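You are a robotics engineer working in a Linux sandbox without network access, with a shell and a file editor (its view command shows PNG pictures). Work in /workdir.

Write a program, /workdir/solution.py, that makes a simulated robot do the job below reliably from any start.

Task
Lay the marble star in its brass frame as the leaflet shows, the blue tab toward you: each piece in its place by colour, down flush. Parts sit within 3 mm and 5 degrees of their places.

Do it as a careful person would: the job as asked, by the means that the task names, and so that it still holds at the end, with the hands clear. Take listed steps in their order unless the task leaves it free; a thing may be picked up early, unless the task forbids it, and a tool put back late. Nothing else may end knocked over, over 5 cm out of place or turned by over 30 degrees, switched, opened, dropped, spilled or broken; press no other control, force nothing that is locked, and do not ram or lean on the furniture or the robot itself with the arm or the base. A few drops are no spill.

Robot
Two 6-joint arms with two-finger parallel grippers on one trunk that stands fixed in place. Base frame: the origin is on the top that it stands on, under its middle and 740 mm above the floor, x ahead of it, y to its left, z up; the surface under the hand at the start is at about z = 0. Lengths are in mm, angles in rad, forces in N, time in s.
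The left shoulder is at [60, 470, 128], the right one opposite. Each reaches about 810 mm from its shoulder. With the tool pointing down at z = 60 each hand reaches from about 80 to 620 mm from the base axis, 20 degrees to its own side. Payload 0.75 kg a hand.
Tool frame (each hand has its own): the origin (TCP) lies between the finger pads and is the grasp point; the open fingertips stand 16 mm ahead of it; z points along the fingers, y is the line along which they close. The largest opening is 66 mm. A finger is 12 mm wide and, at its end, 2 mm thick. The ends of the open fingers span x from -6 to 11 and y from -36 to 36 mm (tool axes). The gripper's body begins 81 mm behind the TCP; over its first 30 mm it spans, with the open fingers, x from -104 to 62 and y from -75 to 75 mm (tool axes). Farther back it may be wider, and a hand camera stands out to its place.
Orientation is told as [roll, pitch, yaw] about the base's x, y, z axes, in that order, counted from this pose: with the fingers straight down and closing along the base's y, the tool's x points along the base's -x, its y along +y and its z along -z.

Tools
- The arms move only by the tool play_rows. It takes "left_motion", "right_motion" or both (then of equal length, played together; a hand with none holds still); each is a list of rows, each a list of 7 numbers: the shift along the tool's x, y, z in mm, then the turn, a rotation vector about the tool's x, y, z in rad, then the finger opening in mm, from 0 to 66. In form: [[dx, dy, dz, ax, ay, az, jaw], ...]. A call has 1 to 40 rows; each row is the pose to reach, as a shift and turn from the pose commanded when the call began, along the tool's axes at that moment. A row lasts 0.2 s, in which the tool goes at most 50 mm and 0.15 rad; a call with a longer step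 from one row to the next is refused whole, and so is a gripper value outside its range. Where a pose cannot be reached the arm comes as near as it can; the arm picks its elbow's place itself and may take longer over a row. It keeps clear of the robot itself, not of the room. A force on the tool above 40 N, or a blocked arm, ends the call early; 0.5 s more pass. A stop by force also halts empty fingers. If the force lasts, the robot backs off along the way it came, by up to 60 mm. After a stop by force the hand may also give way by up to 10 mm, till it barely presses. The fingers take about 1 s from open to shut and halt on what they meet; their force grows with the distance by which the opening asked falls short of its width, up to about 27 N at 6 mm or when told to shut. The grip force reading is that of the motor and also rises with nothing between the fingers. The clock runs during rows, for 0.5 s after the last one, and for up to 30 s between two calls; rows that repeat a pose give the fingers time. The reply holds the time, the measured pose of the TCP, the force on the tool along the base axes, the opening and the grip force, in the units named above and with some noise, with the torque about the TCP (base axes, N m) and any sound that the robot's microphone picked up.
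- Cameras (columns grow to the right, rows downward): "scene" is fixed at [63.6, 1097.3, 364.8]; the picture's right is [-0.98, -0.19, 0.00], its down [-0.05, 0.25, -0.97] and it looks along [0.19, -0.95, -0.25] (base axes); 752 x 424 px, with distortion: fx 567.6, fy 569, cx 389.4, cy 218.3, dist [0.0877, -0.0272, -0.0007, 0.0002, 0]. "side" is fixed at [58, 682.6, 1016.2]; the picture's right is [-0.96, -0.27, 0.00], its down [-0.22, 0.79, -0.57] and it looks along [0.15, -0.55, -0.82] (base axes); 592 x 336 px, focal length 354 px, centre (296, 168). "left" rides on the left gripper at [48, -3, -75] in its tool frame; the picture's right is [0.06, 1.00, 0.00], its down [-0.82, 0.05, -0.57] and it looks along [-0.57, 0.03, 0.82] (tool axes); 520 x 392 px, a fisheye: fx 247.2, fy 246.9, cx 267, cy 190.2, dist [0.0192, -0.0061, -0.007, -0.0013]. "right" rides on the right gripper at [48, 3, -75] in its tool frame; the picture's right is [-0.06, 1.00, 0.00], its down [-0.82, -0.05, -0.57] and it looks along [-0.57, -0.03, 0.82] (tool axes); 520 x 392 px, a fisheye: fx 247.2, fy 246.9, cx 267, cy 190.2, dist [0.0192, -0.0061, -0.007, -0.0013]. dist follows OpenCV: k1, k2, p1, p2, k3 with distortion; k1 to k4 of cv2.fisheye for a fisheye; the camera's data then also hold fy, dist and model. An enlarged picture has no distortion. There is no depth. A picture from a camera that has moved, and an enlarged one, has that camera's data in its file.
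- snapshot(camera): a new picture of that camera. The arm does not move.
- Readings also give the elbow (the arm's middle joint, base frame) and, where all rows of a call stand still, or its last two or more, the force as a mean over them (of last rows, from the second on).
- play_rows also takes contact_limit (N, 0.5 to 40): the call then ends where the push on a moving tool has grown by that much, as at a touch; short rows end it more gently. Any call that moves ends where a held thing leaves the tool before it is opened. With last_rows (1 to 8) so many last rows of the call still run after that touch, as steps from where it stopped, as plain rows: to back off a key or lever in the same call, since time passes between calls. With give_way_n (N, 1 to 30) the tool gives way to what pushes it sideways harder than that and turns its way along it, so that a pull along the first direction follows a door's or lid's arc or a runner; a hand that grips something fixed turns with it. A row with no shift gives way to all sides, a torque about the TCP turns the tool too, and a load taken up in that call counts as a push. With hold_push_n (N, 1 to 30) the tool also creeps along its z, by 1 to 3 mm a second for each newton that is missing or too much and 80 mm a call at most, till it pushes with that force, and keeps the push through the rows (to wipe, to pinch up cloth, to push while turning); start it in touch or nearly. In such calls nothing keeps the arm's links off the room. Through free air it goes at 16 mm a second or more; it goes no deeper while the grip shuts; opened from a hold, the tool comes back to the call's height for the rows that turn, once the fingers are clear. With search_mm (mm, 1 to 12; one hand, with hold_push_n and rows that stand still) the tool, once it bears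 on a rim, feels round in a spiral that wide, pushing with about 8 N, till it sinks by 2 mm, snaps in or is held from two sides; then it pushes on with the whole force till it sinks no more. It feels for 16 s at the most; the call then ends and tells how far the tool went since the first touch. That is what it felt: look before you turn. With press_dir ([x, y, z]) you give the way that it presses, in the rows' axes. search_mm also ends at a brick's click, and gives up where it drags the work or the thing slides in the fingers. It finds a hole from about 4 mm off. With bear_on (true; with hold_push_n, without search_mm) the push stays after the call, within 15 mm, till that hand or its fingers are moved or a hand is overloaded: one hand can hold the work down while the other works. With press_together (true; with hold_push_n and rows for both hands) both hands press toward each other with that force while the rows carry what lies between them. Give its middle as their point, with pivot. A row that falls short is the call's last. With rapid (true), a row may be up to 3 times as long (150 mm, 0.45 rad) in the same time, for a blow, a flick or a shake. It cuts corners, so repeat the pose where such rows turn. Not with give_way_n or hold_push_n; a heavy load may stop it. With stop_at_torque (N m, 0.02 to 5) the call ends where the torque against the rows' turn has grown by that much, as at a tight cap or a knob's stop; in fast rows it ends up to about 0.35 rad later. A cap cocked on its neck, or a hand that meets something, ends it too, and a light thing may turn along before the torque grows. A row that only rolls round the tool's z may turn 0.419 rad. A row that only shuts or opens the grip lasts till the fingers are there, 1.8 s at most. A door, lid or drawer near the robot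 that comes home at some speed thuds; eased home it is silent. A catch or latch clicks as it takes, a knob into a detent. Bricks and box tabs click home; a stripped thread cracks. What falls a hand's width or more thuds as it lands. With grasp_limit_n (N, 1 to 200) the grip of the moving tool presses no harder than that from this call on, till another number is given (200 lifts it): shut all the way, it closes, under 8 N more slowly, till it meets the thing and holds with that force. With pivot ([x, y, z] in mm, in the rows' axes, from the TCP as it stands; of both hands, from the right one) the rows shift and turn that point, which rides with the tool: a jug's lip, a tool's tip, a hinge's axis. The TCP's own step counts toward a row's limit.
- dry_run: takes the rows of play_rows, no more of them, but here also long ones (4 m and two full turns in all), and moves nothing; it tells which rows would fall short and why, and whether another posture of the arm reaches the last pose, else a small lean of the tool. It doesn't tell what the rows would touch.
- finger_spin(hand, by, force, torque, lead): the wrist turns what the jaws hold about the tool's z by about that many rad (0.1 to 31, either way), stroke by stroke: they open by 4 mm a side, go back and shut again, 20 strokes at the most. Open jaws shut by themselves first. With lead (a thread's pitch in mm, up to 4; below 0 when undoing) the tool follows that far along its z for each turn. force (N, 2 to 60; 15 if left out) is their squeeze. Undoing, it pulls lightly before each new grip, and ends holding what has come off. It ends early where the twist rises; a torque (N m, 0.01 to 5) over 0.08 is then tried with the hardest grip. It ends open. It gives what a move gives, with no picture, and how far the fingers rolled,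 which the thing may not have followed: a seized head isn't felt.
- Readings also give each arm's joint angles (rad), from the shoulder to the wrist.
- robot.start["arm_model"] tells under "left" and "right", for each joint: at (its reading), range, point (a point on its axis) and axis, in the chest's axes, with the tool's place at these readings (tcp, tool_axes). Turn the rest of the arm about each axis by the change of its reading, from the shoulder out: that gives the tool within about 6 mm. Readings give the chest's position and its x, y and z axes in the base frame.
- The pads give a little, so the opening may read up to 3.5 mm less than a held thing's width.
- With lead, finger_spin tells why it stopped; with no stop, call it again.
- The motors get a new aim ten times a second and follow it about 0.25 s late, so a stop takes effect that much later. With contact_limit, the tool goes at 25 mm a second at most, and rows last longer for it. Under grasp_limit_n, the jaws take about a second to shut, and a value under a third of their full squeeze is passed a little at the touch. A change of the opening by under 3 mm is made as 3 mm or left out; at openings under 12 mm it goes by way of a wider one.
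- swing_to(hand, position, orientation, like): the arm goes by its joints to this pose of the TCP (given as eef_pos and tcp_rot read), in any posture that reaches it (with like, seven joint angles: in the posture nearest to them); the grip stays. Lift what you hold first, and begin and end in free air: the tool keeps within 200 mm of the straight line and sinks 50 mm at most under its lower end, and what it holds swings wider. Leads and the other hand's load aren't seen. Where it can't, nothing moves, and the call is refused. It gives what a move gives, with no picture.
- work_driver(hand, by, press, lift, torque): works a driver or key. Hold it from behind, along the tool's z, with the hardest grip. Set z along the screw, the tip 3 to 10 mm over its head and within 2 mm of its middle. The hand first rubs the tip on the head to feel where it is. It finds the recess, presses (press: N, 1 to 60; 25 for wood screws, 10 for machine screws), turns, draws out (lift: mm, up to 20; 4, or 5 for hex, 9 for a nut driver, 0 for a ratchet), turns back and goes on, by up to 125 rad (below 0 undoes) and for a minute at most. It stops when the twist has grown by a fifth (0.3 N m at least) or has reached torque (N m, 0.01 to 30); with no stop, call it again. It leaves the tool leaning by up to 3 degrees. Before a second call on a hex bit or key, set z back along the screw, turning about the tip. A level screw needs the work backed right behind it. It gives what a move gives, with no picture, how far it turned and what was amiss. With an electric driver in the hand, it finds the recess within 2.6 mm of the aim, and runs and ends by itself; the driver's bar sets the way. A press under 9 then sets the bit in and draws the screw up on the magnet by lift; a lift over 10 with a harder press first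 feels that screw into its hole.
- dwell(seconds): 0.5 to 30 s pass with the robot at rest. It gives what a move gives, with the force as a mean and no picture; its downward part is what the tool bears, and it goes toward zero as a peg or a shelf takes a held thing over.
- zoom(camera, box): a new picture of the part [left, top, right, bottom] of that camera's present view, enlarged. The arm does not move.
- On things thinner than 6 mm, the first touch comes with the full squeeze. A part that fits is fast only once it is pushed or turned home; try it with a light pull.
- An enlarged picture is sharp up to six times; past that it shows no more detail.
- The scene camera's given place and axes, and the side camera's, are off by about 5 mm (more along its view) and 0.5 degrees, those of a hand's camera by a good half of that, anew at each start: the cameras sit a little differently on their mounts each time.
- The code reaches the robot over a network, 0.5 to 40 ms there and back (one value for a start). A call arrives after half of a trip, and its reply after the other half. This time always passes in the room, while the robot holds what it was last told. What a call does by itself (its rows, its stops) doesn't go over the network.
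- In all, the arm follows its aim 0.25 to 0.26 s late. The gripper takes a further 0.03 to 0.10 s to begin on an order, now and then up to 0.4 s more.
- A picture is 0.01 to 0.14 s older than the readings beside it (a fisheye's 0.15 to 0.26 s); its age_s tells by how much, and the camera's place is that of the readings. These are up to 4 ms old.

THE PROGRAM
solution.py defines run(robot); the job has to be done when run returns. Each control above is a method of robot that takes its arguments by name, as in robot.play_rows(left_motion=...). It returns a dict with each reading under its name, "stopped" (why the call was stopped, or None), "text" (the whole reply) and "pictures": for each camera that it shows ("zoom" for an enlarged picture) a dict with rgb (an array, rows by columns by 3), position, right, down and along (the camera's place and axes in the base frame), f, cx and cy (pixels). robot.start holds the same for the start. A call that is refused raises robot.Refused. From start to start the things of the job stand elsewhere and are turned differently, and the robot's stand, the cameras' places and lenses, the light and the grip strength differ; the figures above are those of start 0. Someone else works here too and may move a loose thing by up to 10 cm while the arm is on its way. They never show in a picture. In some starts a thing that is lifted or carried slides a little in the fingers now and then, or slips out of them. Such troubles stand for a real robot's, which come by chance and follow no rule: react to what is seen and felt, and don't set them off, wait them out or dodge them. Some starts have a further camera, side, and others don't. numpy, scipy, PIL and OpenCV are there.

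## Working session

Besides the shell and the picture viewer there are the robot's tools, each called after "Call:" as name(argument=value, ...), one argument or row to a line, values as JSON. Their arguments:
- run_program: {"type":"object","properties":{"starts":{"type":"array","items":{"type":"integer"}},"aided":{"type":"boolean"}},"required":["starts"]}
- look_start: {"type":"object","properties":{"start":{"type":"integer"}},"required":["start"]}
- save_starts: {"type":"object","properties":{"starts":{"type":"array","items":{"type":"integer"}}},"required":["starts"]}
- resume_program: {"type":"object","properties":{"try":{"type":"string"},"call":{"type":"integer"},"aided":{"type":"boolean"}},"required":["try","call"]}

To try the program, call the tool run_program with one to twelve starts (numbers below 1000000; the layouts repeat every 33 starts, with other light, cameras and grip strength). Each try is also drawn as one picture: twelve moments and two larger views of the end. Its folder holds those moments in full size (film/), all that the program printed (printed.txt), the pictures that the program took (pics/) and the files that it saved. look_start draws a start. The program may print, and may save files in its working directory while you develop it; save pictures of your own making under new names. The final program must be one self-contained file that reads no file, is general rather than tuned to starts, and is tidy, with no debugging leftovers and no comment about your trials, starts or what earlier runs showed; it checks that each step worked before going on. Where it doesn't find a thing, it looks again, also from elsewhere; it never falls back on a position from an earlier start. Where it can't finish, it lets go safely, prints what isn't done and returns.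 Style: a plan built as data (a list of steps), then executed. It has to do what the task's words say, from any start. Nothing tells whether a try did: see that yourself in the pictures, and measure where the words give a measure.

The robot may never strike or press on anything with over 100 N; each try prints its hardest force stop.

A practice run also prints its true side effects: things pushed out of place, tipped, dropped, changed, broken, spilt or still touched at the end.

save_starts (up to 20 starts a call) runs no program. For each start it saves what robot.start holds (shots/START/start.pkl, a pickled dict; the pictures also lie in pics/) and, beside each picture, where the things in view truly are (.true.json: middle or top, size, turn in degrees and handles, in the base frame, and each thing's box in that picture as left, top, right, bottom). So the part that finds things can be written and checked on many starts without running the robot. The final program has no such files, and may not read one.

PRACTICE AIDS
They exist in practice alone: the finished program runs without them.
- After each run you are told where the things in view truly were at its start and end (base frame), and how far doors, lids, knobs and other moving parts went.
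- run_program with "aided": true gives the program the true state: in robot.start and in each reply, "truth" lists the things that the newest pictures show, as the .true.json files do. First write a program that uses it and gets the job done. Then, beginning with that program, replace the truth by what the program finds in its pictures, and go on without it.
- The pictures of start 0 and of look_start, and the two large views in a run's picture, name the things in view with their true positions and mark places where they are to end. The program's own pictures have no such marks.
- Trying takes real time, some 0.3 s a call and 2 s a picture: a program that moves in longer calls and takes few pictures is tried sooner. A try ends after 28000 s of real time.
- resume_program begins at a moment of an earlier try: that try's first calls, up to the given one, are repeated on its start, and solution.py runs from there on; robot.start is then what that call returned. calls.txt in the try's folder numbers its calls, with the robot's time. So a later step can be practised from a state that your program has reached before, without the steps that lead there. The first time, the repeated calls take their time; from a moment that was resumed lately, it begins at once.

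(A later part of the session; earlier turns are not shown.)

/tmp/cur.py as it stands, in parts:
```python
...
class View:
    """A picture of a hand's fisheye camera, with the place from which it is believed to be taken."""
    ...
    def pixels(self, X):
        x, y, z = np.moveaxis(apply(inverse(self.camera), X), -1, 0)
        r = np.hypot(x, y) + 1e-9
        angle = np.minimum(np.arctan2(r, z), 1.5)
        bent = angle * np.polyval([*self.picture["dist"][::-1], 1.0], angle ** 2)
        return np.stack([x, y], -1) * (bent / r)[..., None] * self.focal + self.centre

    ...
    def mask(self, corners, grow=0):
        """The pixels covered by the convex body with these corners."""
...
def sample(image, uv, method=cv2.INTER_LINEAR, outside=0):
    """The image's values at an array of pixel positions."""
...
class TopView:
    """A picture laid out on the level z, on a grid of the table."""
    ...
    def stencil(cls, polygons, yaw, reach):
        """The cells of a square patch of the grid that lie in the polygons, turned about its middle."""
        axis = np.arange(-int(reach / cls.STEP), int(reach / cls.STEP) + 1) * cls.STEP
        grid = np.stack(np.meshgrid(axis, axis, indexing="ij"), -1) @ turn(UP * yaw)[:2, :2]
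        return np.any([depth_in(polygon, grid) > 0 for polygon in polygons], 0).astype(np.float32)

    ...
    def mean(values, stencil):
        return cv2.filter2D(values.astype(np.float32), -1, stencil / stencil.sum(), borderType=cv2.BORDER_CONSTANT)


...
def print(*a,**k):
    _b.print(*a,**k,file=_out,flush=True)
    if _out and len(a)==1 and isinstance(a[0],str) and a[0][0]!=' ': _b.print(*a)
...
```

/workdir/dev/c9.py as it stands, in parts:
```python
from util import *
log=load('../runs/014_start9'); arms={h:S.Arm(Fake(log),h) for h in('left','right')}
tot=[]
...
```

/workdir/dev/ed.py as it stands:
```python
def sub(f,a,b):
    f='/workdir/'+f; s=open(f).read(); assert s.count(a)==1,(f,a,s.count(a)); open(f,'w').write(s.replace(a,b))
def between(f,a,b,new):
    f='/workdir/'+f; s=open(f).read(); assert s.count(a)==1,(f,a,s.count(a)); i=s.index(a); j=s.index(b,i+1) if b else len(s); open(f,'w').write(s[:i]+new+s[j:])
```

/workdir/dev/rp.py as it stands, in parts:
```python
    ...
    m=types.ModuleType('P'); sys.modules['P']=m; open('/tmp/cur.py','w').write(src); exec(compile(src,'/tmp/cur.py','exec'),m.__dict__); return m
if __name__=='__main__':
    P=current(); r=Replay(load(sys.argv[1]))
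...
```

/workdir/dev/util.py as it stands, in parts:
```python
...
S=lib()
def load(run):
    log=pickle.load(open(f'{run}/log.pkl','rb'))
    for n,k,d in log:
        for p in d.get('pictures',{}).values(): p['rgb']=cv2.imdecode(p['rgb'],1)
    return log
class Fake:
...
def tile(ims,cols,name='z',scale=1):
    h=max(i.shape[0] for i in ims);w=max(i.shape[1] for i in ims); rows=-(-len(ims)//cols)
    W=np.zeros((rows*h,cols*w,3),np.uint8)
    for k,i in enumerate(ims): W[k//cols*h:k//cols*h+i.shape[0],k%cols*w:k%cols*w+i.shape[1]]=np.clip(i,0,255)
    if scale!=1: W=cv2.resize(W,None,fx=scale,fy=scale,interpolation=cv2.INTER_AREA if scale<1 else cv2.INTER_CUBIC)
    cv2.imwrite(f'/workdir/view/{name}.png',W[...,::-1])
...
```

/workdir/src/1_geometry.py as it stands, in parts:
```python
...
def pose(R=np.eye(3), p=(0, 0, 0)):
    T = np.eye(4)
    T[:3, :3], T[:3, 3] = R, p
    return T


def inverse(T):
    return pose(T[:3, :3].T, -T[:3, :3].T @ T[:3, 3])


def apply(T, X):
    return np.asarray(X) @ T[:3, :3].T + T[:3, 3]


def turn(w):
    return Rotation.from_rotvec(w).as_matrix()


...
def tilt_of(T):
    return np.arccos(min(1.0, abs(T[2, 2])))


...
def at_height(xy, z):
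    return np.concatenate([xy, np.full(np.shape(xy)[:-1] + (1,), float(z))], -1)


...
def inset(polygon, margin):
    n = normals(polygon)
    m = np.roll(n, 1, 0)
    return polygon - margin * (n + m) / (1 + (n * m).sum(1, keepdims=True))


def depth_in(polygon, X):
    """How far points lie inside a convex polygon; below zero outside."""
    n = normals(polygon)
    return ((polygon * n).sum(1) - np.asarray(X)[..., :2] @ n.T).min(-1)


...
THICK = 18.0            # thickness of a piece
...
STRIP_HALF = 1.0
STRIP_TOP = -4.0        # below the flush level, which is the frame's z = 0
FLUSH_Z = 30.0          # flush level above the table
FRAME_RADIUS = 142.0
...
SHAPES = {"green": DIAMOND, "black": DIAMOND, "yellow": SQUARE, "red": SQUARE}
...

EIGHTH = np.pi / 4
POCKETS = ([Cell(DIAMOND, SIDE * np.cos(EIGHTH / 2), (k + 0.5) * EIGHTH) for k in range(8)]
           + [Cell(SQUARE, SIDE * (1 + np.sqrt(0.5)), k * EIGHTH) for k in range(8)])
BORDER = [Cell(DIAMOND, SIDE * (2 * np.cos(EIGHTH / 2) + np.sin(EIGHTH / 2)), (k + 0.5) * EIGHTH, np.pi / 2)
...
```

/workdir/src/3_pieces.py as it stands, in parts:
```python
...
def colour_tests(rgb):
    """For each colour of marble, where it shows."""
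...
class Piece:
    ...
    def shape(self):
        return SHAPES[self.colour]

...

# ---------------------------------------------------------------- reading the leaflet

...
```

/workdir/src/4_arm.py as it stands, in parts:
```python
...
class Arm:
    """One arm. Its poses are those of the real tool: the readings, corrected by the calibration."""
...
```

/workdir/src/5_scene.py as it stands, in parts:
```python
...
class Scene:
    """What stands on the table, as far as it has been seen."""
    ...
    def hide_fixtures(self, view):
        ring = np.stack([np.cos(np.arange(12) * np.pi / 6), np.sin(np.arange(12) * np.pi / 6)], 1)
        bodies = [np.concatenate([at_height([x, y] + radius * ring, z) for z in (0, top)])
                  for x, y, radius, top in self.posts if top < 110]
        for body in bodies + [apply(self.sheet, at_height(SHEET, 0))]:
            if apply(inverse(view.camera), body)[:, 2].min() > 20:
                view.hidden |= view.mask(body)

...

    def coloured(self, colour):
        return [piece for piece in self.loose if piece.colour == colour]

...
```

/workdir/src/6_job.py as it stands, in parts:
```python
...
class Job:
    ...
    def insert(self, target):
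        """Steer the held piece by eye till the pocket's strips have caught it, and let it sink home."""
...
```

Call:
run_program(
  starts=[22,23,24,26],
  aided=true,
)

```text
start 22: the program ran to its end; ended at 799 s after 407 calls; force stops 0; side effects: none; picture: runs/016_start22/film.png
truly, at the start (base frame, mm): green marble diamond middle [314.0, 277.0, 9.0], turned -9.0 degrees; black marble diamond middle [249.0, -149.0, 9.0], turned 145.0 degrees; green marble diamond middle [473.0, 426.0, 9.0], turned -96.0 degrees; black marble diamond middle [210.0, -285.0, 9.0], turned -131.0 degrees; green marble diamond middle [620.0, 397.0, 9.0], turned -94.0 degrees; black marble diamond middle [444.0, -430.0, 9.0], turned 166.0 degrees; green marble diamond middle [442.0, -284.0, 9.0], turned -99.0 degrees; black marble diamond middle [388.0, 411.0, 9.0], turned -110.0 degrees; yellow marble square middle [206.0, 406.0, 9.0], turned 117.0 degrees; red marble square middle [147.0, -158.0, 9.0], turned 87.0 degrees; yellow marble square middle [424.0, -184.0, 9.0], turned -67.0 degrees; red marble square middle [445.0, 265.0, 9.0], turned 99.0 degrees; yellow marble square middle [579.0, -254.0, 9.0], turned 78.0 degrees; red marble square middle [100.0, 216.0, 9.0], turned -103.0 degrees; yellow marble square middle [181.0, 260.0, 9.0], turned 120.0 degrees; red marble square middle [299.0, -318.0, 9.0], turned -171.0 degrees
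truly, at the end (base frame, mm): green marble diamond middle [389.0, 88.0, 21.0], turned 23.0 degrees; black marble diamond middle [326.0, 25.0, 21.0], turned 68.0 degrees; green marble diamond middle [326.0, 114.0, 21.0], turned -67.0 degrees; black marble diamond middle [300.0, 88.0, 21.0], turned 158.0 degrees; green marble diamond middle [363.0, 26.0, 21.0], turned 113.0 degrees; black marble diamond middle [389.0, 52.0, 21.0], turned 158.0 degrees; green marble diamond middle [300.0, 52.0, 21.0], turned -157.0 degrees; black marble diamond middle [363.0, 115.0, 21.0], turned -112.0 degrees; yellow marble square middle [188.0, 84.0, 23.0], turned 15.0 degrees; red marble square middle [349.0, 171.0, 39.0], turned 97.0 degrees; yellow marble square middle [424.0, -184.0, 9.0], turned -67.0 degrees; red marble square middle [409.0, 133.0, 29.0], turned -179.0 degrees; yellow marble square middle [329.0, -304.0, 9.0], turned 82.0 degrees; red marble square middle [100.0, 216.0, 9.0], turned -103.0 degrees; yellow marble square middle [344.0, 158.0, 21.0], turned 136.0 degrees; red marble square middle [371.0, -246.0, 9.0], turned -43.0 degrees
black diamond at 68 degrees: the piece is no longer where it was
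black diamond at 68 degrees: the piece is no longer where it was
trouble stopped in row 17 (right hand): the held thing left the tool; the commanded pose is now the measured one
trouble stopped in row 15 (left hand): the held thing left the tool; the commanded pose is now the measured one
wall 520 s

start 23: the program ran to its end; ended at 841 s after 433 calls; force stops 0; side effects: none; picture: runs/016_start23/film.png
truly, at the start (base frame, mm): green marble diamond middle [383.0, 162.0, 9.0], turned -97.0 degrees; black marble diamond middle [524.0, -300.0, 9.0], turned -6.0 degrees; green marble diamond middle [463.0, 311.0, 9.0], turned 119.0 degrees; black marble diamond middle [355.0, -263.0, 9.0], turned -88.0 degrees; green marble diamond middle [623.0, 241.0, 9.0], turned -169.0 degrees; black marble diamond middle [428.0, -447.0, 9.0], turned -147.0 degrees; green marble diamond middle [591.0, -444.0, 9.0], turned -7.0 degrees; black marble diamond middle [310.0, 232.0, 9.0], turned -67.0 degrees; yellow marble square middle [473.0, 196.0, 9.0], turned 79.0 degrees; red marble square middle [176.0, -288.0, 9.0], turned 170.0 degrees; yellow marble square middle [625.0, -295.0, 9.0], turned 7.0 degrees; red marble square middle [549.0, 339.0, 9.0], turned -113.0 degrees; yellow marble square middle [435.0, -296.0, 9.0], turned -78.0 degrees; red marble square middle [263.0, 357.0, 9.0], turned -81.0 degrees; yellow marble square middle [183.0, 197.0, 9.0], turned 82.0 degrees; red marble square middle [275.0, -450.0, 9.0], turned -172.0 degrees
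truly, at the end (base frame, mm): green marble diamond middle [301.0, -48.0, 21.0], turned 23.0 degrees; black marble diamond middle [524.0, -300.0, 9.0], turned -6.0 degrees; green marble diamond middle [389.0, -12.0, 21.0], turned -158.0 degrees; black marble diamond middle [355.0, -263.0, 9.0], turned -88.0 degrees; green marble diamond middle [327.0, 14.0, 21.0], turned -67.0 degrees; black marble diamond middle [390.0, -49.0, 21.0], turned 157.0 degrees; green marble diamond middle [363.0, -74.0, 21.0], turned 112.0 degrees; black marble diamond middle [161.0, -75.0, 17.0], turned 110.0 degrees; yellow marble square middle [313.0, -216.0, 25.0], turned -28.0 degrees; red marble square middle [262.0, -232.0, 9.0], turned 61.0 degrees; yellow marble square middle [625.0, -295.0, 9.0], turned 7.0 degrees; red marble square middle [375.0, 33.0, 37.0], turned -124.0 degrees; yellow marble square middle [257.0, -30.0, 21.0], turned -45.0 degrees; red marble square middle [280.0, 154.0, 9.0], turned 97.0 degrees; yellow marble square middle [380.0, 117.0, 25.0], turned -10.0 degrees; red marble square middle [338.0, -181.0, 25.0], turned 178.0 degrees
green diamond at 112 degrees: the piece cannot be taken that way
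trouble stopped in row 21 (right hand): the held thing left the tool; the commanded pose is now the measured one
trouble stopped in row 3 (left hand): the held thing left the tool; the commanded pose is now the measured one
trouble stopped in row 22 (right hand): the held thing left the tool; the commanded pose is now the measured one
trouble a black piece cannot be found
wall 556 s

start 24: the program ran to its end; ended at 758 s after 387 calls; force stops 0; side effects: none; picture: runs/016_start24/film.png
truly, at the start (base frame, mm): green marble diamond middle [176.0, 321.0, 9.0], turned -102.0 degrees; black marble diamond middle [186.0, -322.0, 9.0], turned -153.0 degrees; green marble diamond middle [451.0, 501.0, 9.0], turned 70.0 degrees; black marble diamond middle [108.0, -25.0, 9.0], turned -162.0 degrees; green marble diamond middle [469.0, 277.0, 9.0], turned -101.0 degrees; black marble diamond middle [490.0, -330.0, 9.0], turned -113.0 degrees; green marble diamond middle [334.0, -183.0, 9.0], turned -122.0 degrees; black marble diamond middle [247.0, 392.0, 9.0], turned -104.0 degrees; yellow marble square middle [197.0, 493.0, 9.0], turned 54.0 degrees; red marble square middle [231.0, -221.0, 9.0], turned 41.0 degrees; yellow marble square middle [616.0, -249.0, 9.0], turned 124.0 degrees; red marble square middle [548.0, 462.0, 9.0], turned -26.0 degrees; yellow marble square middle [466.0, -155.0, 9.0], turned -120.0 degrees; red marble square middle [307.0, 290.0, 9.0], turned -76.0 degrees; yellow marble square middle [395.0, 304.0, 9.0], turned -78.0 degrees; red marble square middle [316.0, -285.0, 9.0], turned 26.0 degrees
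truly, at the end (base frame, mm): green marble diamond middle [326.0, 114.0, 21.0], turned -67.0 degrees; black marble diamond middle [300.0, 88.0, 21.0], turned 157.0 degrees; green marble diamond middle [389.0, 89.0, 21.0], turned 22.0 degrees; black marble diamond middle [389.0, 52.0, 21.0], turned 157.0 degrees; green marble diamond middle [301.0, 52.0, 21.0], turned 22.0 degrees; black marble diamond middle [327.0, 26.0, 21.0], turned -112.0 degrees; green marble diamond middle [364.0, 26.0, 21.0], turned -68.0 degrees; black marble diamond middle [364.0, 115.0, 21.0], turned -112.0 degrees; yellow marble square middle [197.0, 493.0, 9.0], turned 54.0 degrees; red marble square middle [347.0, -97.0, 9.0], turned 169.0 degrees; yellow marble square middle [266.0, -85.0, 25.0], turned 80.0 degrees; red marble square middle [408.0, 130.0, 29.0], turned 1.0 degrees; yellow marble square middle [376.0, -237.0, 9.0], turned 168.0 degrees; red marble square middle [239.0, 176.0, 26.0], turned -175.0 degrees; yellow marble square middle [345.0, 158.0, 21.0], turned -135.0 degrees; red marble square middle [305.0, -235.0, 9.0], turned 40.0 degrees
green diamond at 22 degrees: stopped in row 3 (left hand): the held thing left the tool; the commanded pose is now the measured one
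trouble stopped in row 5 (right hand): the held thing left the tool; the commanded pose is now the measured one
trouble the arm cannot get there
wall 484 s

start 26: the program ran to its end; ended at 488 s after 255 calls; force stops 0; side effects: none; picture: runs/016_start26/film.png
truly, at the start (base frame, mm): green marble diamond middle [384.0, 374.0, 9.0], turned 149.0 degrees; black marble diamond middle [59.0, -171.0, 9.0], turned 110.0 degrees; green marble diamond middle [516.0, 406.0, 9.0], turned 148.0 degrees; black marble diamond middle [298.0, -259.0, 9.0], turned 175.0 degrees; green marble diamond middle [425.0, 266.0, 9.0], turned -91.0 degrees; black marble diamond middle [438.0, -225.0, 9.0], turned -86.0 degrees; green marble diamond middle [347.0, -158.0, 9.0], turned -115.0 degrees; black marble diamond middle [370.0, 471.0, 9.0], turned 90.0 degrees; yellow marble square middle [330.0, 271.0, 9.0], turned -151.0 degrees; red marble square middle [214.0, -118.0, 9.0], turned 142.0 degrees; yellow marble square middle [514.0, -218.0, 9.0], turned 73.0 degrees; red marble square middle [612.0, 365.0, 9.0], turned -58.0 degrees; yellow marble square middle [448.0, -116.0, 9.0], turned -142.0 degrees; red marble square middle [243.0, 427.0, 9.0], turned -114.0 degrees; yellow marble square middle [81.0, 297.0, 9.0], turned -33.0 degrees; red marble square middle [422.0, -352.0, 9.0], turned 155.0 degrees
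truly, at the end (base frame, mm): green marble diamond middle [383.0, 374.0, 9.0], turned 149.0 degrees; black marble diamond middle [361.0, -99.0, 9.0], turned -5.0 degrees; green marble diamond middle [430.0, 387.0, 9.0], turned 172.0 degrees; black marble diamond middle [347.0, 169.0, 32.0], turned 91.0 degrees; green marble diamond middle [263.0, 188.0, 17.0], turned -135.0 degrees; black marble diamond middle [438.0, -225.0, 9.0], turned -86.0 degrees; green marble diamond middle [349.0, -161.0, 9.0], turned -122.0 degrees; black marble diamond middle [364.0, 112.0, 34.0], turned 68.0 degrees; yellow marble square middle [258.0, 71.0, 28.0], turned -135.0 degrees; red marble square middle [383.0, -217.0, 9.0], turned -115.0 degrees; yellow marble square middle [514.0, -218.0, 9.0], turned 73.0 degrees; red marble square middle [612.0, 365.0, 9.0], turned -58.0 degrees; yellow marble square middle [424.0, -299.0, 18.0], turned 100.0 degrees; red marble square middle [418.0, 146.0, 39.0], turned -69.0 degrees; yellow marble square middle [248.0, 15.0, 39.0], turned 71.0 degrees; red marble square middle [422.0, -353.0, 9.0], turned 156.0 degrees
wall 326 s
```

```bash
cd /workdir/dev && cat > d1.py <<'E'
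from util import *
def drops():
    out=[]
    for run in sorted(glob.glob('../runs/0*/drops.pkl')):
        for d in pickle.load(open(run,'rb')):
            d['run']=run[8:-10]; d['views']=[]
            for s in d['shots']:
                v=S.View(s['pic'],s['camera'],s['gains']); v.hidden=s['hidden'].copy(); d['views'].append(v)
            tr=[t for s in d['shots'] for t in (s['truth'] or []) if t['name'].startswith(d['colour'])]
            known=[(d['frame']@S.POCKETS[k].pose)[:2,3] for k,c in d['laid'].items() if c==d['colour']]
            tr=[t for t in tr if not any(np.linalg.norm(k-t['centre'][:2])<14 and t['centre'][2]<22 for k in known) and not any(c==d['colour'] and np.linalg.norm(P[:2,3]-t['centre'][:2])<12 and t['centre'][2]<10 for c,P in d['loose'])]
            d['true']=min(tr,key=lambda t:np.linalg.norm(d['xy']-t['centre'][:2])) if tr else None
            out.append(d)
    return out
if __name__=='__main__':
    ims=[]
    for n,d in enumerate(drops()):
        t=d['true']; print(n,d['run'],d['kind'],d['colour'],len(d['views']),'aim r%.0f'%np.linalg.norm(d['xy']-d['frame'][:2,3]),t and ((t['centre'][:2]-d['xy']).round(),t['centre'][2],'tilt',t['tilt'],t['foot_top_z']))
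        if t:
            v=d['views'][min(1,len(d['views'])-1)]; c=v.pixels(np.array(t['centre'])); k=1.3
            im=cv2.warpAffine(np.clip(v.rgb,0,255).astype(np.uint8),np.array([[k,0,90-k*c[0]],[0,k,90-k*c[1]]]),(180,180)); cv2.putText(im,str(n),(3,15),0,.5,(255,0,255),2); ims.append(im)
    tile(ims,7)
E
python d1.py
```

```text
0 016_start22 piece yellow 3 aim r303 (array([34., 46.]), 9.0, 'tilt', 0, [0.0, 18.0])
1 016_start22 own red 3 aim r92 (array([-0., -1.]), 29.0, 'tilt', 23, [12.0, 47.0])
2 016_start22 rim red 3 aim r151 (array([-28., -46.]), 39.0, 'tilt', 0, [30.0, 48.0])
3 016_start22 piece red 3 aim r279 (array([-35., -38.]), 9.0, 'tilt', 0, [0.0, 18.0])
4 016_start22 piece red 3 aim r359 (array([34., 42.]), 9.0, 'tilt', 0, [0.0, 18.0])
5 016_start23 own yellow 3 aim r85 (array([-5., -2.]), 21.0, 'tilt', 0, [12.0, 30.0])
6 016_start23 in red 3 aim r30 (array([18., 34.]), 37.0, 'tilt', 4, [26.0, 48.0])
7 016_start23 in red 3 aim r76 (array([-16., -76.]), 25.0, 'tilt', 90, [0.0, 49.0])
8 016_start23 rim red 3 aim r141 (array([-9., 54.]), 9.0, 'tilt', 0, [0.0, 18.0])
9 016_start23 rim yellow 3 aim r143 (array([-50.,  29.]), 25.0, 'tilt', 57, [-1.0, 50.0])
10 016_start23 piece yellow 3 aim r248 (array([-60.,  60.]), 25.0, 'tilt', 90, [0.0, 49.0])
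11 016_start24 own red 3 aim r87 (array([-4.,  2.]), 29.0, 'tilt', 23, [12.0, 47.0])
12 016_start24 rim red 3 aim r133 (array([-39., -41.]), 9.0, 'tilt', 0, [0.0, 18.0])
13 016_start24 piece yellow 3 aim r331 (array([70., 21.]), 9.0, 'tilt', 0, [0.0, 18.0])
14 016_start24 rim red 3 aim r144 (array([23., 45.]), 26.0, 'tilt', 36, [-1.0, 54.0])
15 016_start24 rim yellow 3 aim r148 (array([ 10., -39.]), 25.0, 'tilt', 90, [0.0, 49.0])
16 016_start26 own yellow 3 aim r88 (array([-0., -2.]), 28.0, 'tilt', 19, [12.0, 45.0])
17 016_start26 in yellow 3 aim r114 (array([-25.,  31.]), 39.0, 'tilt', 0, [30.0, 48.0])
18 016_start26 own black 3 aim r46 (array([ 4., -3.]), 34.0, 'tilt', 38, [16.0, 53.0])
19 016_start26 rim black 3 aim r140 (array([-49., -33.]), 32.0, 'tilt', 38, [2.0, 62.0])
20 016_start26 rim black 3 aim r138 (array([-54., -50.]), 9.0, 'tilt', 180, [0.0, 18.0])
21 016_start26 piece red 3 aim r327 (array([-48.,  27.]), 9.0, 'tilt', 0, [0.0, 18.0])
22 016_start26 piece green 3 aim r295 (array([67., 21.]), 9.0, 'tilt', 180, [0.0, 18.0])
23 016_start26 rim green 3 aim r145 (array([27., 23.]), 17.0, 'tilt', 90, [-16.0, 50.0])
24 016_start26 in red 3 aim r106 (array([-31.,  48.]), 39.0, 'tilt', 0, [30.0, 48.0])
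25 016_start26 piece yellow 3 aim r429 (array([-11.,  49.]), 18.0, 'tilt', 26, [-1.0, 37.0])
```

View /workdir/view/z.png

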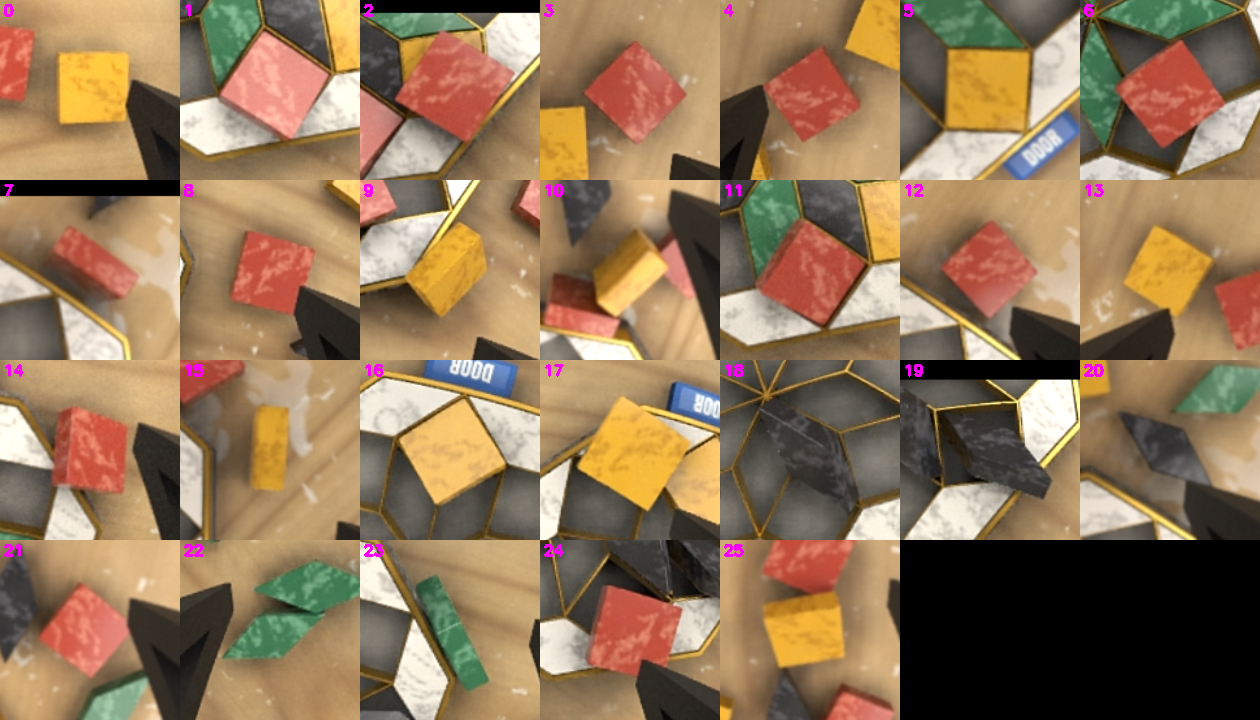

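```bash
cd /workdir/dev && cat > d2.py <<'E'
from util import *
ims=[]
for run in sorted(glob.glob('../runs/01[35]*/held.pkl')):
    rec=pickle.load(open(run,'rb')); o=''
    for h in('left','right'):
        A=[];B=[]
        for d in rec:
            if d['hand']!=h or 'fseen' not in d or 'black' not in d['laid'].values() or len(d['laid'])>11: continue
            v=S.View(d['pic'],d['camera'],d['gains']); v.hidden=d['hidden']|v.mask(S.apply(d['tool']@d['after'],S.SHAPES[d['colour']].corners),8); v.rgb=cv2.blur(v.rgb,(3,3))
            for k,c in enumerate(S.POCKETS):
                m=v.mask(S.apply(d['fseen'],S.at_height(S.inset(c.polygon,5),0)))
                if k not in d['laid']: m&=v.mask(S.apply(d['fseen'],S.at_height(S.inset(c.polygon,3),-18)))
                px=v.rgb[(m>0)&(v.hidden==0)][::7]
                if k not in d['laid']: A.append(px)
                elif d['laid'][k]=='black': B.append(px)
        if not B: continue
        for X in (np.concatenate(A),np.concatenate(B)):
            if len(X): o+=' g%s t%s'%(np.percentile(X[:,1],[10,50,90]).round().astype(int),(100*np.percentile(np.log(X[:,2]/X[:,0]),[10,50,90])).round().astype(int))
        o+=' |'
    print(run[8:-9],o.replace('  ',' '))
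E
python d2.py
```

```text
013_start11  g[ 57 91 119] t[-18 -14 -13] g[ 58 81 184] t[-10 -7 -4] | g[ 68 93 117] t[-19 -17 -15] g[ 40 55 109] t[-13 -8 -5] |
013_start19  g[ 79 106 128] t[-16 -14 -13] g[ 54 77 137] t[-7 -5 -3] | g[ 67 92 121] t[-17 -15 -14] g[45 54 71] t[-12 -9 -6] |
013_start3  g[ 77 105 131] t[-16 -14 -13] g[ 52 75 142] t[-7 -5 -3] | g[ 66 91 122] t[-16 -15 -13] g[47 59 79] t[-11 -6 -4] |
013_start4  g[ 77 103 123] t[-15 -14 -12] g[ 48 71 137] t[-6 -4 -1] | g[ 58 80 106] t[-16 -15 -13] g[48 61 83] t[-10 -6 -4] |
013_start5  g[ 77 102 122] t[-12 -11 -10] g[ 46 64 103] t[-4 -1 1] | g[ 70 98 125] t[-15 -13 -12] g[46 57 79] t[-9 -6 -2] |
013_start7  g[ 67 103 131] t[-15 -13 -11] g[ 58 79 132] t[-5 -3 -2] | g[ 70 95 120] t[-17 -15 -14] g[39 50 75] t[-12 -7 -4] |
013_start8  g[ 80 109 131] t[-13 -12 -10] g[ 52 77 144] t[-4 -2 -1] | g[ 66 89 125] t[-15 -13 -12] g[46 58 74] t[-12 -8 -4] |
015_start12  g[ 77 104 126] t[-13 -12 -11] g[ 45 82 136] t[-5 -3 -2] | g[ 67 90 115] t[-14 -13 -12] g[48 58 76] t[-7 -4 -2] |
015_start13  g[ 61 92 116] t[-15 -12 -11] g[ 52 80 197] t[-3 -1 0] | g[ 73 99 122] t[-15 -14 -13] g[42 55 94] t[-9 -4 -2] |
015_start15  g[ 78 107 130] t[-16 -15 -14] g[ 54 77 146] t[-7 -6 -4] | g[ 67 90 118] t[-15 -14 -13] g[45 59 78] t[-12 -7 -4] |
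015_start16  g[ 72 99 117] t[-15 -13 -12] g[ 47 78 125] t[-6 -3 -2] | g[ 62 90 120] t[-18 -15 -14] g[ 45 56 105] t[-11 -8 -5] |
015_start17  g[ 58 94 120] t[-14 -12 -11] g[ 57 86 164] t[-4 -2 0] | g[ 71 99 128] t[-15 -13 -12] g[36 51 79] t[-9 -5 -2] |
015_start9  g[ 75 101 131] t[-17 -14 -13] g[ 50 62 108] t[-7 -5 -2] | g[ 60 85 115] t[-17 -16 -15] g[ 44 66 163] t[-8 -7 -5] |
```

```bash
cd /workdir/dev && cat > /tmp/e.py <<'E'
import sys; sys.path.insert(0,'/workdir/dev')
from ed import *
sub('src/1_geometry.py','''EIGHTH = np.pi / 4
''','''EIGHTH = np.pi / 4
OCTAGON = np.array([[np.cos(angle), np.sin(angle)] for angle in (np.arange(8) + 0.5) * EIGHTH])
''')
sub('src/3_pieces.py','''# ---------------------------------------------------------------- reading the leaflet''','''def surface(shape, count=9):
    """Points spread over a piece's faces, about its middle, each with its area along the outward normal."""
    top, foot = at_height(shape.outline, THICK / 2), at_height(shape.outline, -THICK / 2)
    faces = [(top[0], top[1], top[3], count), (foot[0], foot[3], foot[1], count)]
    faces += [(foot[k - 1], foot[k], top[k - 1], count // 2) for k in range(4)]
    points, areas = [], []
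    for corner, a, b, rows in faces:
        for u, v in product((np.arange(count) + 0.5) / count, (np.arange(rows) + 0.5) / rows):
            points.append(corner + u * (a - corner) + v * (b - corner))
            areas.append(np.cross(a - corner, b - corner) / count / rows)
    return np.array(points), np.array(areas)


def locate(shape, traces, near, ground):
    """The pose, however tilted, at which a piece near that point best covers its traces, and its share of them.

    Each trace is a view with an image that is 1 where the piece shows, -1 where it does not and 0 where in doubt.
    ground(points) gives the height below which a point is out of sight, and the height of what lies under it.
    """
    points, areas = surface(shape)
    random = np.random.default_rng(0)

    def cover(R, middle):
        X, A = points @ R.transpose(0, 2, 1) + middle[:, None], areas @ R.transpose(0, 2, 1)
        sunk, floor = ground(X)
        gain = whole = 0
        for view, trace in traces:
            sight = view.camera[:3, 3] - X
            size = np.maximum(0, (A * sight).sum(-1)) / (sight ** 2).sum(-1) ** 1.5 * (X[..., 2] > sunk)
            shows = sample(trace, view.pixels(X))
            gain, whole = gain + (size * shows).sum(1), whole + (size * abs(shows)).sum(1)
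        gap = (X[..., 2] - floor).min(1)
        return gain - 0.002 * len(traces) * np.maximum(0, abs(gap - 1) - 3), gain / (whole + 1e-9)

    leans = random.choice([0, 0.3, 0.6, 1, np.pi / 2], (3000, 1)) * [0, 1, 0] + random.uniform(0, 7, (3000, 3)) * [1, 0, 1]
    R = Rotation.from_euler("zyz", leans).as_matrix()
    middle = near + random.normal(0, 8, (3000, 3))
    for spread in np.geomspace(1, 0.1, 16):
        best = np.argsort(-cover(R, middle)[0])[:40]
        steps = random.normal(0, spread, (15, 40, 6)) * np.linspace(0, 1, 15)[:, None, None]
        R = turn(0.35 * steps[..., 3:].reshape(-1, 3)) @ np.tile(R[best], (15, 1, 1))
        middle = (middle[best] + 6 * steps[..., :3]).reshape(-1, 3)
    gain, share = cover(R, middle)
    best = gain.argmax()
    upright = R[best] if R[best, 2, 2] > 0 else R[best] * [1, -1, -1]
    return pose(upright, middle[best] + THICK / 2 * upright[:, 2]), share[best]


# ---------------------------------------------------------------- reading the leaflet''')
sub('src/5_scene.py','''    def coloured(self, colour):''','''    def trace(self, view, colour):
        """An image that is 1 where the colour shows but no known piece lies, 0 where in doubt, and else -1."""
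        self.hide_fixtures(view)
        rgb = cv2.blur(view.rgb, (3, 3))
        matching, tint = colour_tests(rgb)[colour], np.log((rgb[..., 2] + 1) / (rgb[..., 0] + 1))
        floors, doubt = np.zeros_like(view.hidden), np.zeros_like(view.hidden)
        for cell in POCKETS:
            if self.laid.get(cell, colour) == colour:
                area = view.mask(apply(self.frame, at_height(cell.polygon, 0)), 2)
                (doubt if cell in self.laid else floors)[area > 0] = 1
        for piece in self.coloured(colour):
            doubt |= view.mask(apply(piece.pose, piece.shape.corners), 4)
        grey = (floors > 0) & (view.hidden == 0) & colour_tests(rgb)["black"]
        if colour == "black" and grey.any():
            matching &= ~grey | (tint > np.median(tint[grey]) + 0.035)
        return cv2.blur(np.where(matching, 1.0 - doubt, -1.0).astype(np.float32) * (1 - view.hidden), (3, 3))

    def ground(self, X):
        """Below which height each point is sunk in the frame, and how high that is which it could rest on."""
        local = apply(inverse(self.frame), X)
        depth = depth_in(FRAME_RADIUS * OCTAGON, local)
        return (depth > 0) * (FLUSH_Z + STRIP_TOP), self.relief(X)

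    def relief(self, X):
        local = apply(inverse(self.frame), X)
        height = FLUSH_Z * (depth_in(FRAME_RADIUS * OCTAGON, local) > 0)
        for cell in POCKETS:
            if cell not in self.laid:
                depth = depth_in(cell.polygon, local)
                height = np.where(depth > -1.5, FLUSH_Z + np.where(depth > STRIP_HALF, -THICK, STRIP_TOP), height)
        for piece in self.loose:
            height = np.where(depth_in(piece.shape.outline, apply(inverse(piece.pose), X)) > 0, THICK, height)
        return height

    def clue(self, view, colour):
        """Where the view shows a patch of the colour that no known piece accounts for, or None."""
        trace, top = self.trace(view, colour), TopView(view, 25)
        shows = sample(trace, view.pixels(top.points)) * top.seen
        score = top.mean(shows, top.stencil([13 * OCTAGON], 0, 14))
        return top.points.reshape(-1, 3)[score.argmax()], score.max()

    def coloured(self, colour):''')
E
python /tmp/e.py; cat > d3.py <<'E'
from d1 import *
import time
log=load('../runs/014_start9'); arms=[S.Arm(Fake(log),h) for h in('left','right')]
D=drops(); ims=[]; found={}
sel=[int(a) for a in sys.argv[1:]]
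def wire(im,v,T,sh,M,col):
    C=[S.at_height(sh.outline,0),S.at_height(sh.outline,-18)]
    segs=[(c[k-1],c[k]) for c in C for k in range(4)]+[(C[0][k],C[1][k]) for k in range(4)]
    for a,b in segs:
        u=v.pixels(S.apply(T,np.linspace(a,b,4)))@M[:,:2].T+M[:,2]; cv2.polylines(im,[np.round(u*8).astype(np.int32)],False,col,1,cv2.LINE_AA,3)
for n,d in enumerate(D):
    sc=S.Scene(arms); sc.frame=d['frame']; sc.sheet=d['sheet']; sc.laid={S.POCKETS[k]:c for k,c in d['laid'].items()}; sc.loose=[S.Piece(c,P) for c,P in d['loose']]+found.setdefault(d['run'],[])
    t=d['true']; t0=time.time(); col=d['colour']; sh=S.SHAPES[col]
    if sel and n not in sel: continue
    p,s=sc.clue(d['views'][0],col)
    if np.linalg.norm(p[:2]-t['centre'][:2])>40: print('  wrong clue',p,s); p=np.r_[t['centre'][:2],25]+[8,-8,0]
    tr=[(v,sc.trace(v,col)) for v in d['views']]
    T,share=S.locate(sh,tr,p,sc.ground); pc=S.Piece(col,T); found[d['run']].append(pc)
    print(n,col,'clue %.2f'%s,'share %.2f'%share,'err',(pc.place-t['centre']).round(1),'tilt %.0f/%d'%(np.degrees(S.tilt_of(T)),t['tilt']),'%.1fs'%(time.time()-t0))
    for v,w in (tr if sel else tr[1:2]):
        c=v.pixels(np.array(t['centre'])); k=1.3; M=np.array([[k,0,90-k*c[0]],[0,k,90-k*c[1]]])
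        im=cv2.warpAffine(np.clip(v.rgb,0,255).astype(np.uint8),M,(180,180)); wire(im,v,T,sh,M,(0,255,255)); cv2.putText(im,str(n),(3,15),0,.5,(255,0,255),2); ims.append(im)
        if sel: ims.append(cv2.warpAffine(np.dstack([w*127+128]*3).astype(np.uint8),M,(180,180)))
tile(ims,6 if sel else 7)
E
python d3.py
```

```text
0 yellow clue 1.00 share 1.00 err [-3.2  0.8  7.8] tilt 10/0 5.4s
1 red clue 1.00 share 1.00 err [-2.9  0.9  4.2] tilt 11/23 5.0s
2 red clue 1.00 share 1.00 err [-2.   1.2  3. ] tilt 10/0 4.8s
3 red clue 1.00 share 1.00 err [-2.   0.8  8.3] tilt 9/0 5.1s
4 red clue 0.49 share 0.53 err [-5.2 -2.9 16.9] tilt 7/0 4.9s
5 yellow clue 1.00 share 1.00 err [ 0.8  0.  11.9] tilt 9/0 7.5s
6 red clue 1.00 share 0.99 err [0.7 1.5 7.1] tilt 18/4 7.2s
7 red clue 1.00 share 0.98 err [ 1.6 -1.6  1.5] tilt 86/90 7.4s
8 red clue 1.00 share 1.00 err [ 2.  -0.1  8.1] tilt 11/0 7.1s
9 yellow clue 1.00 share 0.83 err [ 2.6 -1.  12.4] tilt 58/57 7.8s
10 yellow clue 1.00 share 0.77 err [ 4.2 -3.1 17. ] tilt 84/90 7.6s
11 red clue 1.00 share 0.99 err [2.  1.5 5. ] tilt 12/23 5.5s
12 red clue 1.00 share 1.00 err [2.  0.4 6.3] tilt 11/0 5.3s
13 yellow clue 1.00 share 0.96 err [-2.2 -0.6  9.1] tilt 12/0 5.9s
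14 red clue 1.00 share 0.99 err [2.2 1.6 1.3] tilt 35/36 5.5s
15 yellow clue 0.86 share 1.00 err [0.8 1.2 4.6] tilt 89/90 5.3s
16 yellow clue 1.00 share 1.00 err [-0.1  1.8  7.3] tilt 9/19 9.5s
17 yellow clue 1.00 share 1.00 err [1.9 1.5 4.2] tilt 8/0 9.8s
18 black clue 0.44 share 0.05 err [-0.2  9.7 17.3] tilt 88/38 8.6s
19 black clue 0.92 share 0.40 err [-2.3 11.3 13. ] tilt 75/38 7.6s
20 black clue 1.00 share 0.85 err [-0.3  1.5  1.9] tilt 10/180 8.7s
21 red clue 1.00 share 1.00 err [ 4.3 -0.7  8. ] tilt 8/0 10.1s
22 green clue 1.00 share 0.96 err [-2.1  2.9  2.6] tilt 3/180 9.4s
  wrong clue [354.   377.24  25.  ] 0.9211668
23 green clue 0.92 share 0.99 err [-1.4 -1.   7.5] tilt 90/90 9.2s
24 red clue 1.00 share 1.00 err [1.1 1.5 4.6] tilt 13/0 9.2s
25 yellow clue 1.00 share 1.00 err [ 2.5 -0.1  5.2] tilt 30/26 9.7s
```

View /workdir/view/z.png

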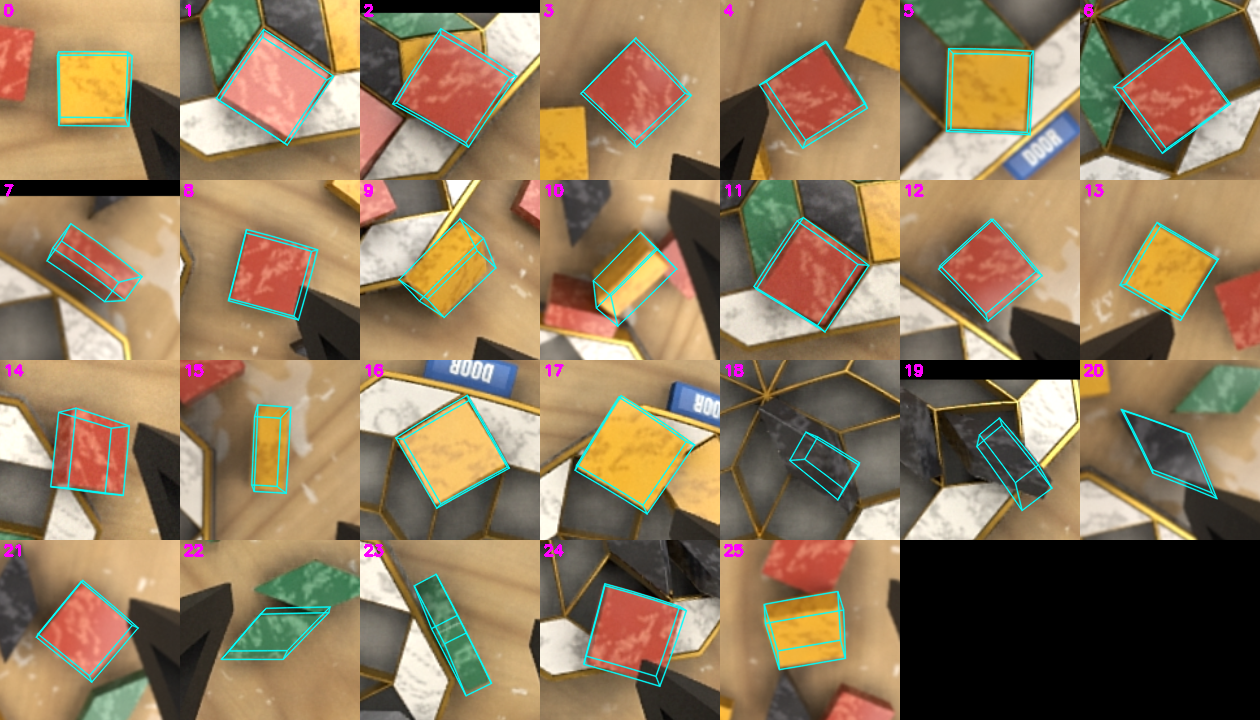

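```bash
cd /workdir/dev && cat > /tmp/e.py <<'E'
import sys; sys.path.insert(0,'/workdir/dev')
from ed import *
between('src/3_pieces.py','def surface(shape','def locate(','''def surface(shape, count=200):
    """Points strewn evenly over a piece's faces, about its middle, each with its area along the outward normal."""
    top, foot = at_height(shape.outline, THICK / 2), at_height(shape.outline, -THICK / 2)
    faces = [(top[0], top[1], top[3]), (foot[0], foot[3], foot[1])]
    faces += [(foot[k - 1], foot[k], top[k - 1]) for k in range(4)]
    points, areas = [], []
    for corner, a, b in faces:
        area = np.cross(a - corner, b - corner)
        k = np.arange(int(count * np.linalg.norm(area) / 8000))[:, None]
        points.append(corner + (k + 0.5) / len(k) * (a - corner) + (0.5 + 0.618 * k) % 1 * (b - corner))
        areas.append(np.tile(area / len(k), (len(k), 1)))
    return np.concatenate(points), np.concatenate(areas)


''')
E
python /tmp/e.py; python d3.py | cut -c1-70 | awk 'NR%2{printf "%-62s",$0;next}1'; python d3.py 18 19 20 9 10 4 >/dev/null
```

```text
0 yellow clue 1.00 share 1.00 err [-2.2  1.2  1.9] tilt 5/0 3.6s1 red clue 1.00 share 0.97 err [-3.1  0.9  1.7] tilt 19/23 3.3s
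2 red clue 1.00 share 0.96 err [-2.4 -0.2  0.4] tilt 6/0 3.1s 3 red clue 1.00 share 1.00 err [-2.7 -0.   3.1] tilt 7/0 3.2s
4 red clue 0.38 share 0.20 err [-5.  -1.9 17. ] tilt 7/0 3.0s 5 yellow clue 1.00 share 0.99 err [ 2.  -0.1  8.6] tilt 12/0 5.0s
6 red clue 1.00 share 0.99 err [1.1 1.2 3.6] tilt 6/4 5.1s    7 red clue 1.00 share 0.96 err [ 1.6 -1.9 -1.3] tilt 86/90 4.9s
8 red clue 1.00 share 0.93 err [ 1.2 -0.3 12.6] tilt 40/0 4.7s9 yellow clue 1.00 share 0.99 err [1.6 0.9 0.1] tilt 57/57 4.6s
10 yellow clue 1.00 share 0.83 err [1.  6.  7.9] tilt 57/90 4.2s11 red clue 1.00 share 0.97 err [2.  2.5 1.9] tilt 20/23 3.3s
12 red clue 1.00 share 0.98 err [1.5 0.1 3.2] tilt 13/0 3.8s  13 yellow clue 1.00 share 0.97 err [-0.4  0.4  4.2] tilt 12/0 3.4s
14 red clue 1.00 share 0.98 err [ 2.4  1.6 -1. ] tilt 36/36 3.5s15 yellow clue 0.86 share 0.99 err [0.8 0.8 0. ] tilt 89/90 3.4s
16 yellow clue 1.00 share 0.96 err [-0.1  0.9  5.6] tilt 16/19 6.3s17 yellow clue 1.00 share 0.95 err [1.4 2.2 3.5] tilt 11/0 6.3s
18 black clue 0.44 share 0.03 err [-0.9  5.4 16.9] tilt 90/38 4.8s19 black clue 0.92 share 0.54 err [-3.6  9.9 12.9] tilt 77/38 4.7s
20 black clue 1.00 share 0.76 err [ 1.5  3.7 13.8] tilt 27/180 4.8s21 red clue 1.00 share 1.00 err [3.  0.7 1.6] tilt 6/0 6.1s
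22 green clue 1.00 share 0.92 err [-2.1  2.6  6.1] tilt 14/180 4.9s  wrong clue [358.   375.24  25.  ] 0.9954259
23 green clue 1.00 share 0.93 err [-0.9 -0.9  6.2] tilt 89/90 4.7s24 red clue 1.00 share 0.99 err [0.2 2.2 1.7] tilt 3/0 5.7s
25 yellow clue 1.00 share 0.99 err [ 1.7 -0.2  4.5] tilt 31/26 5.9s
```

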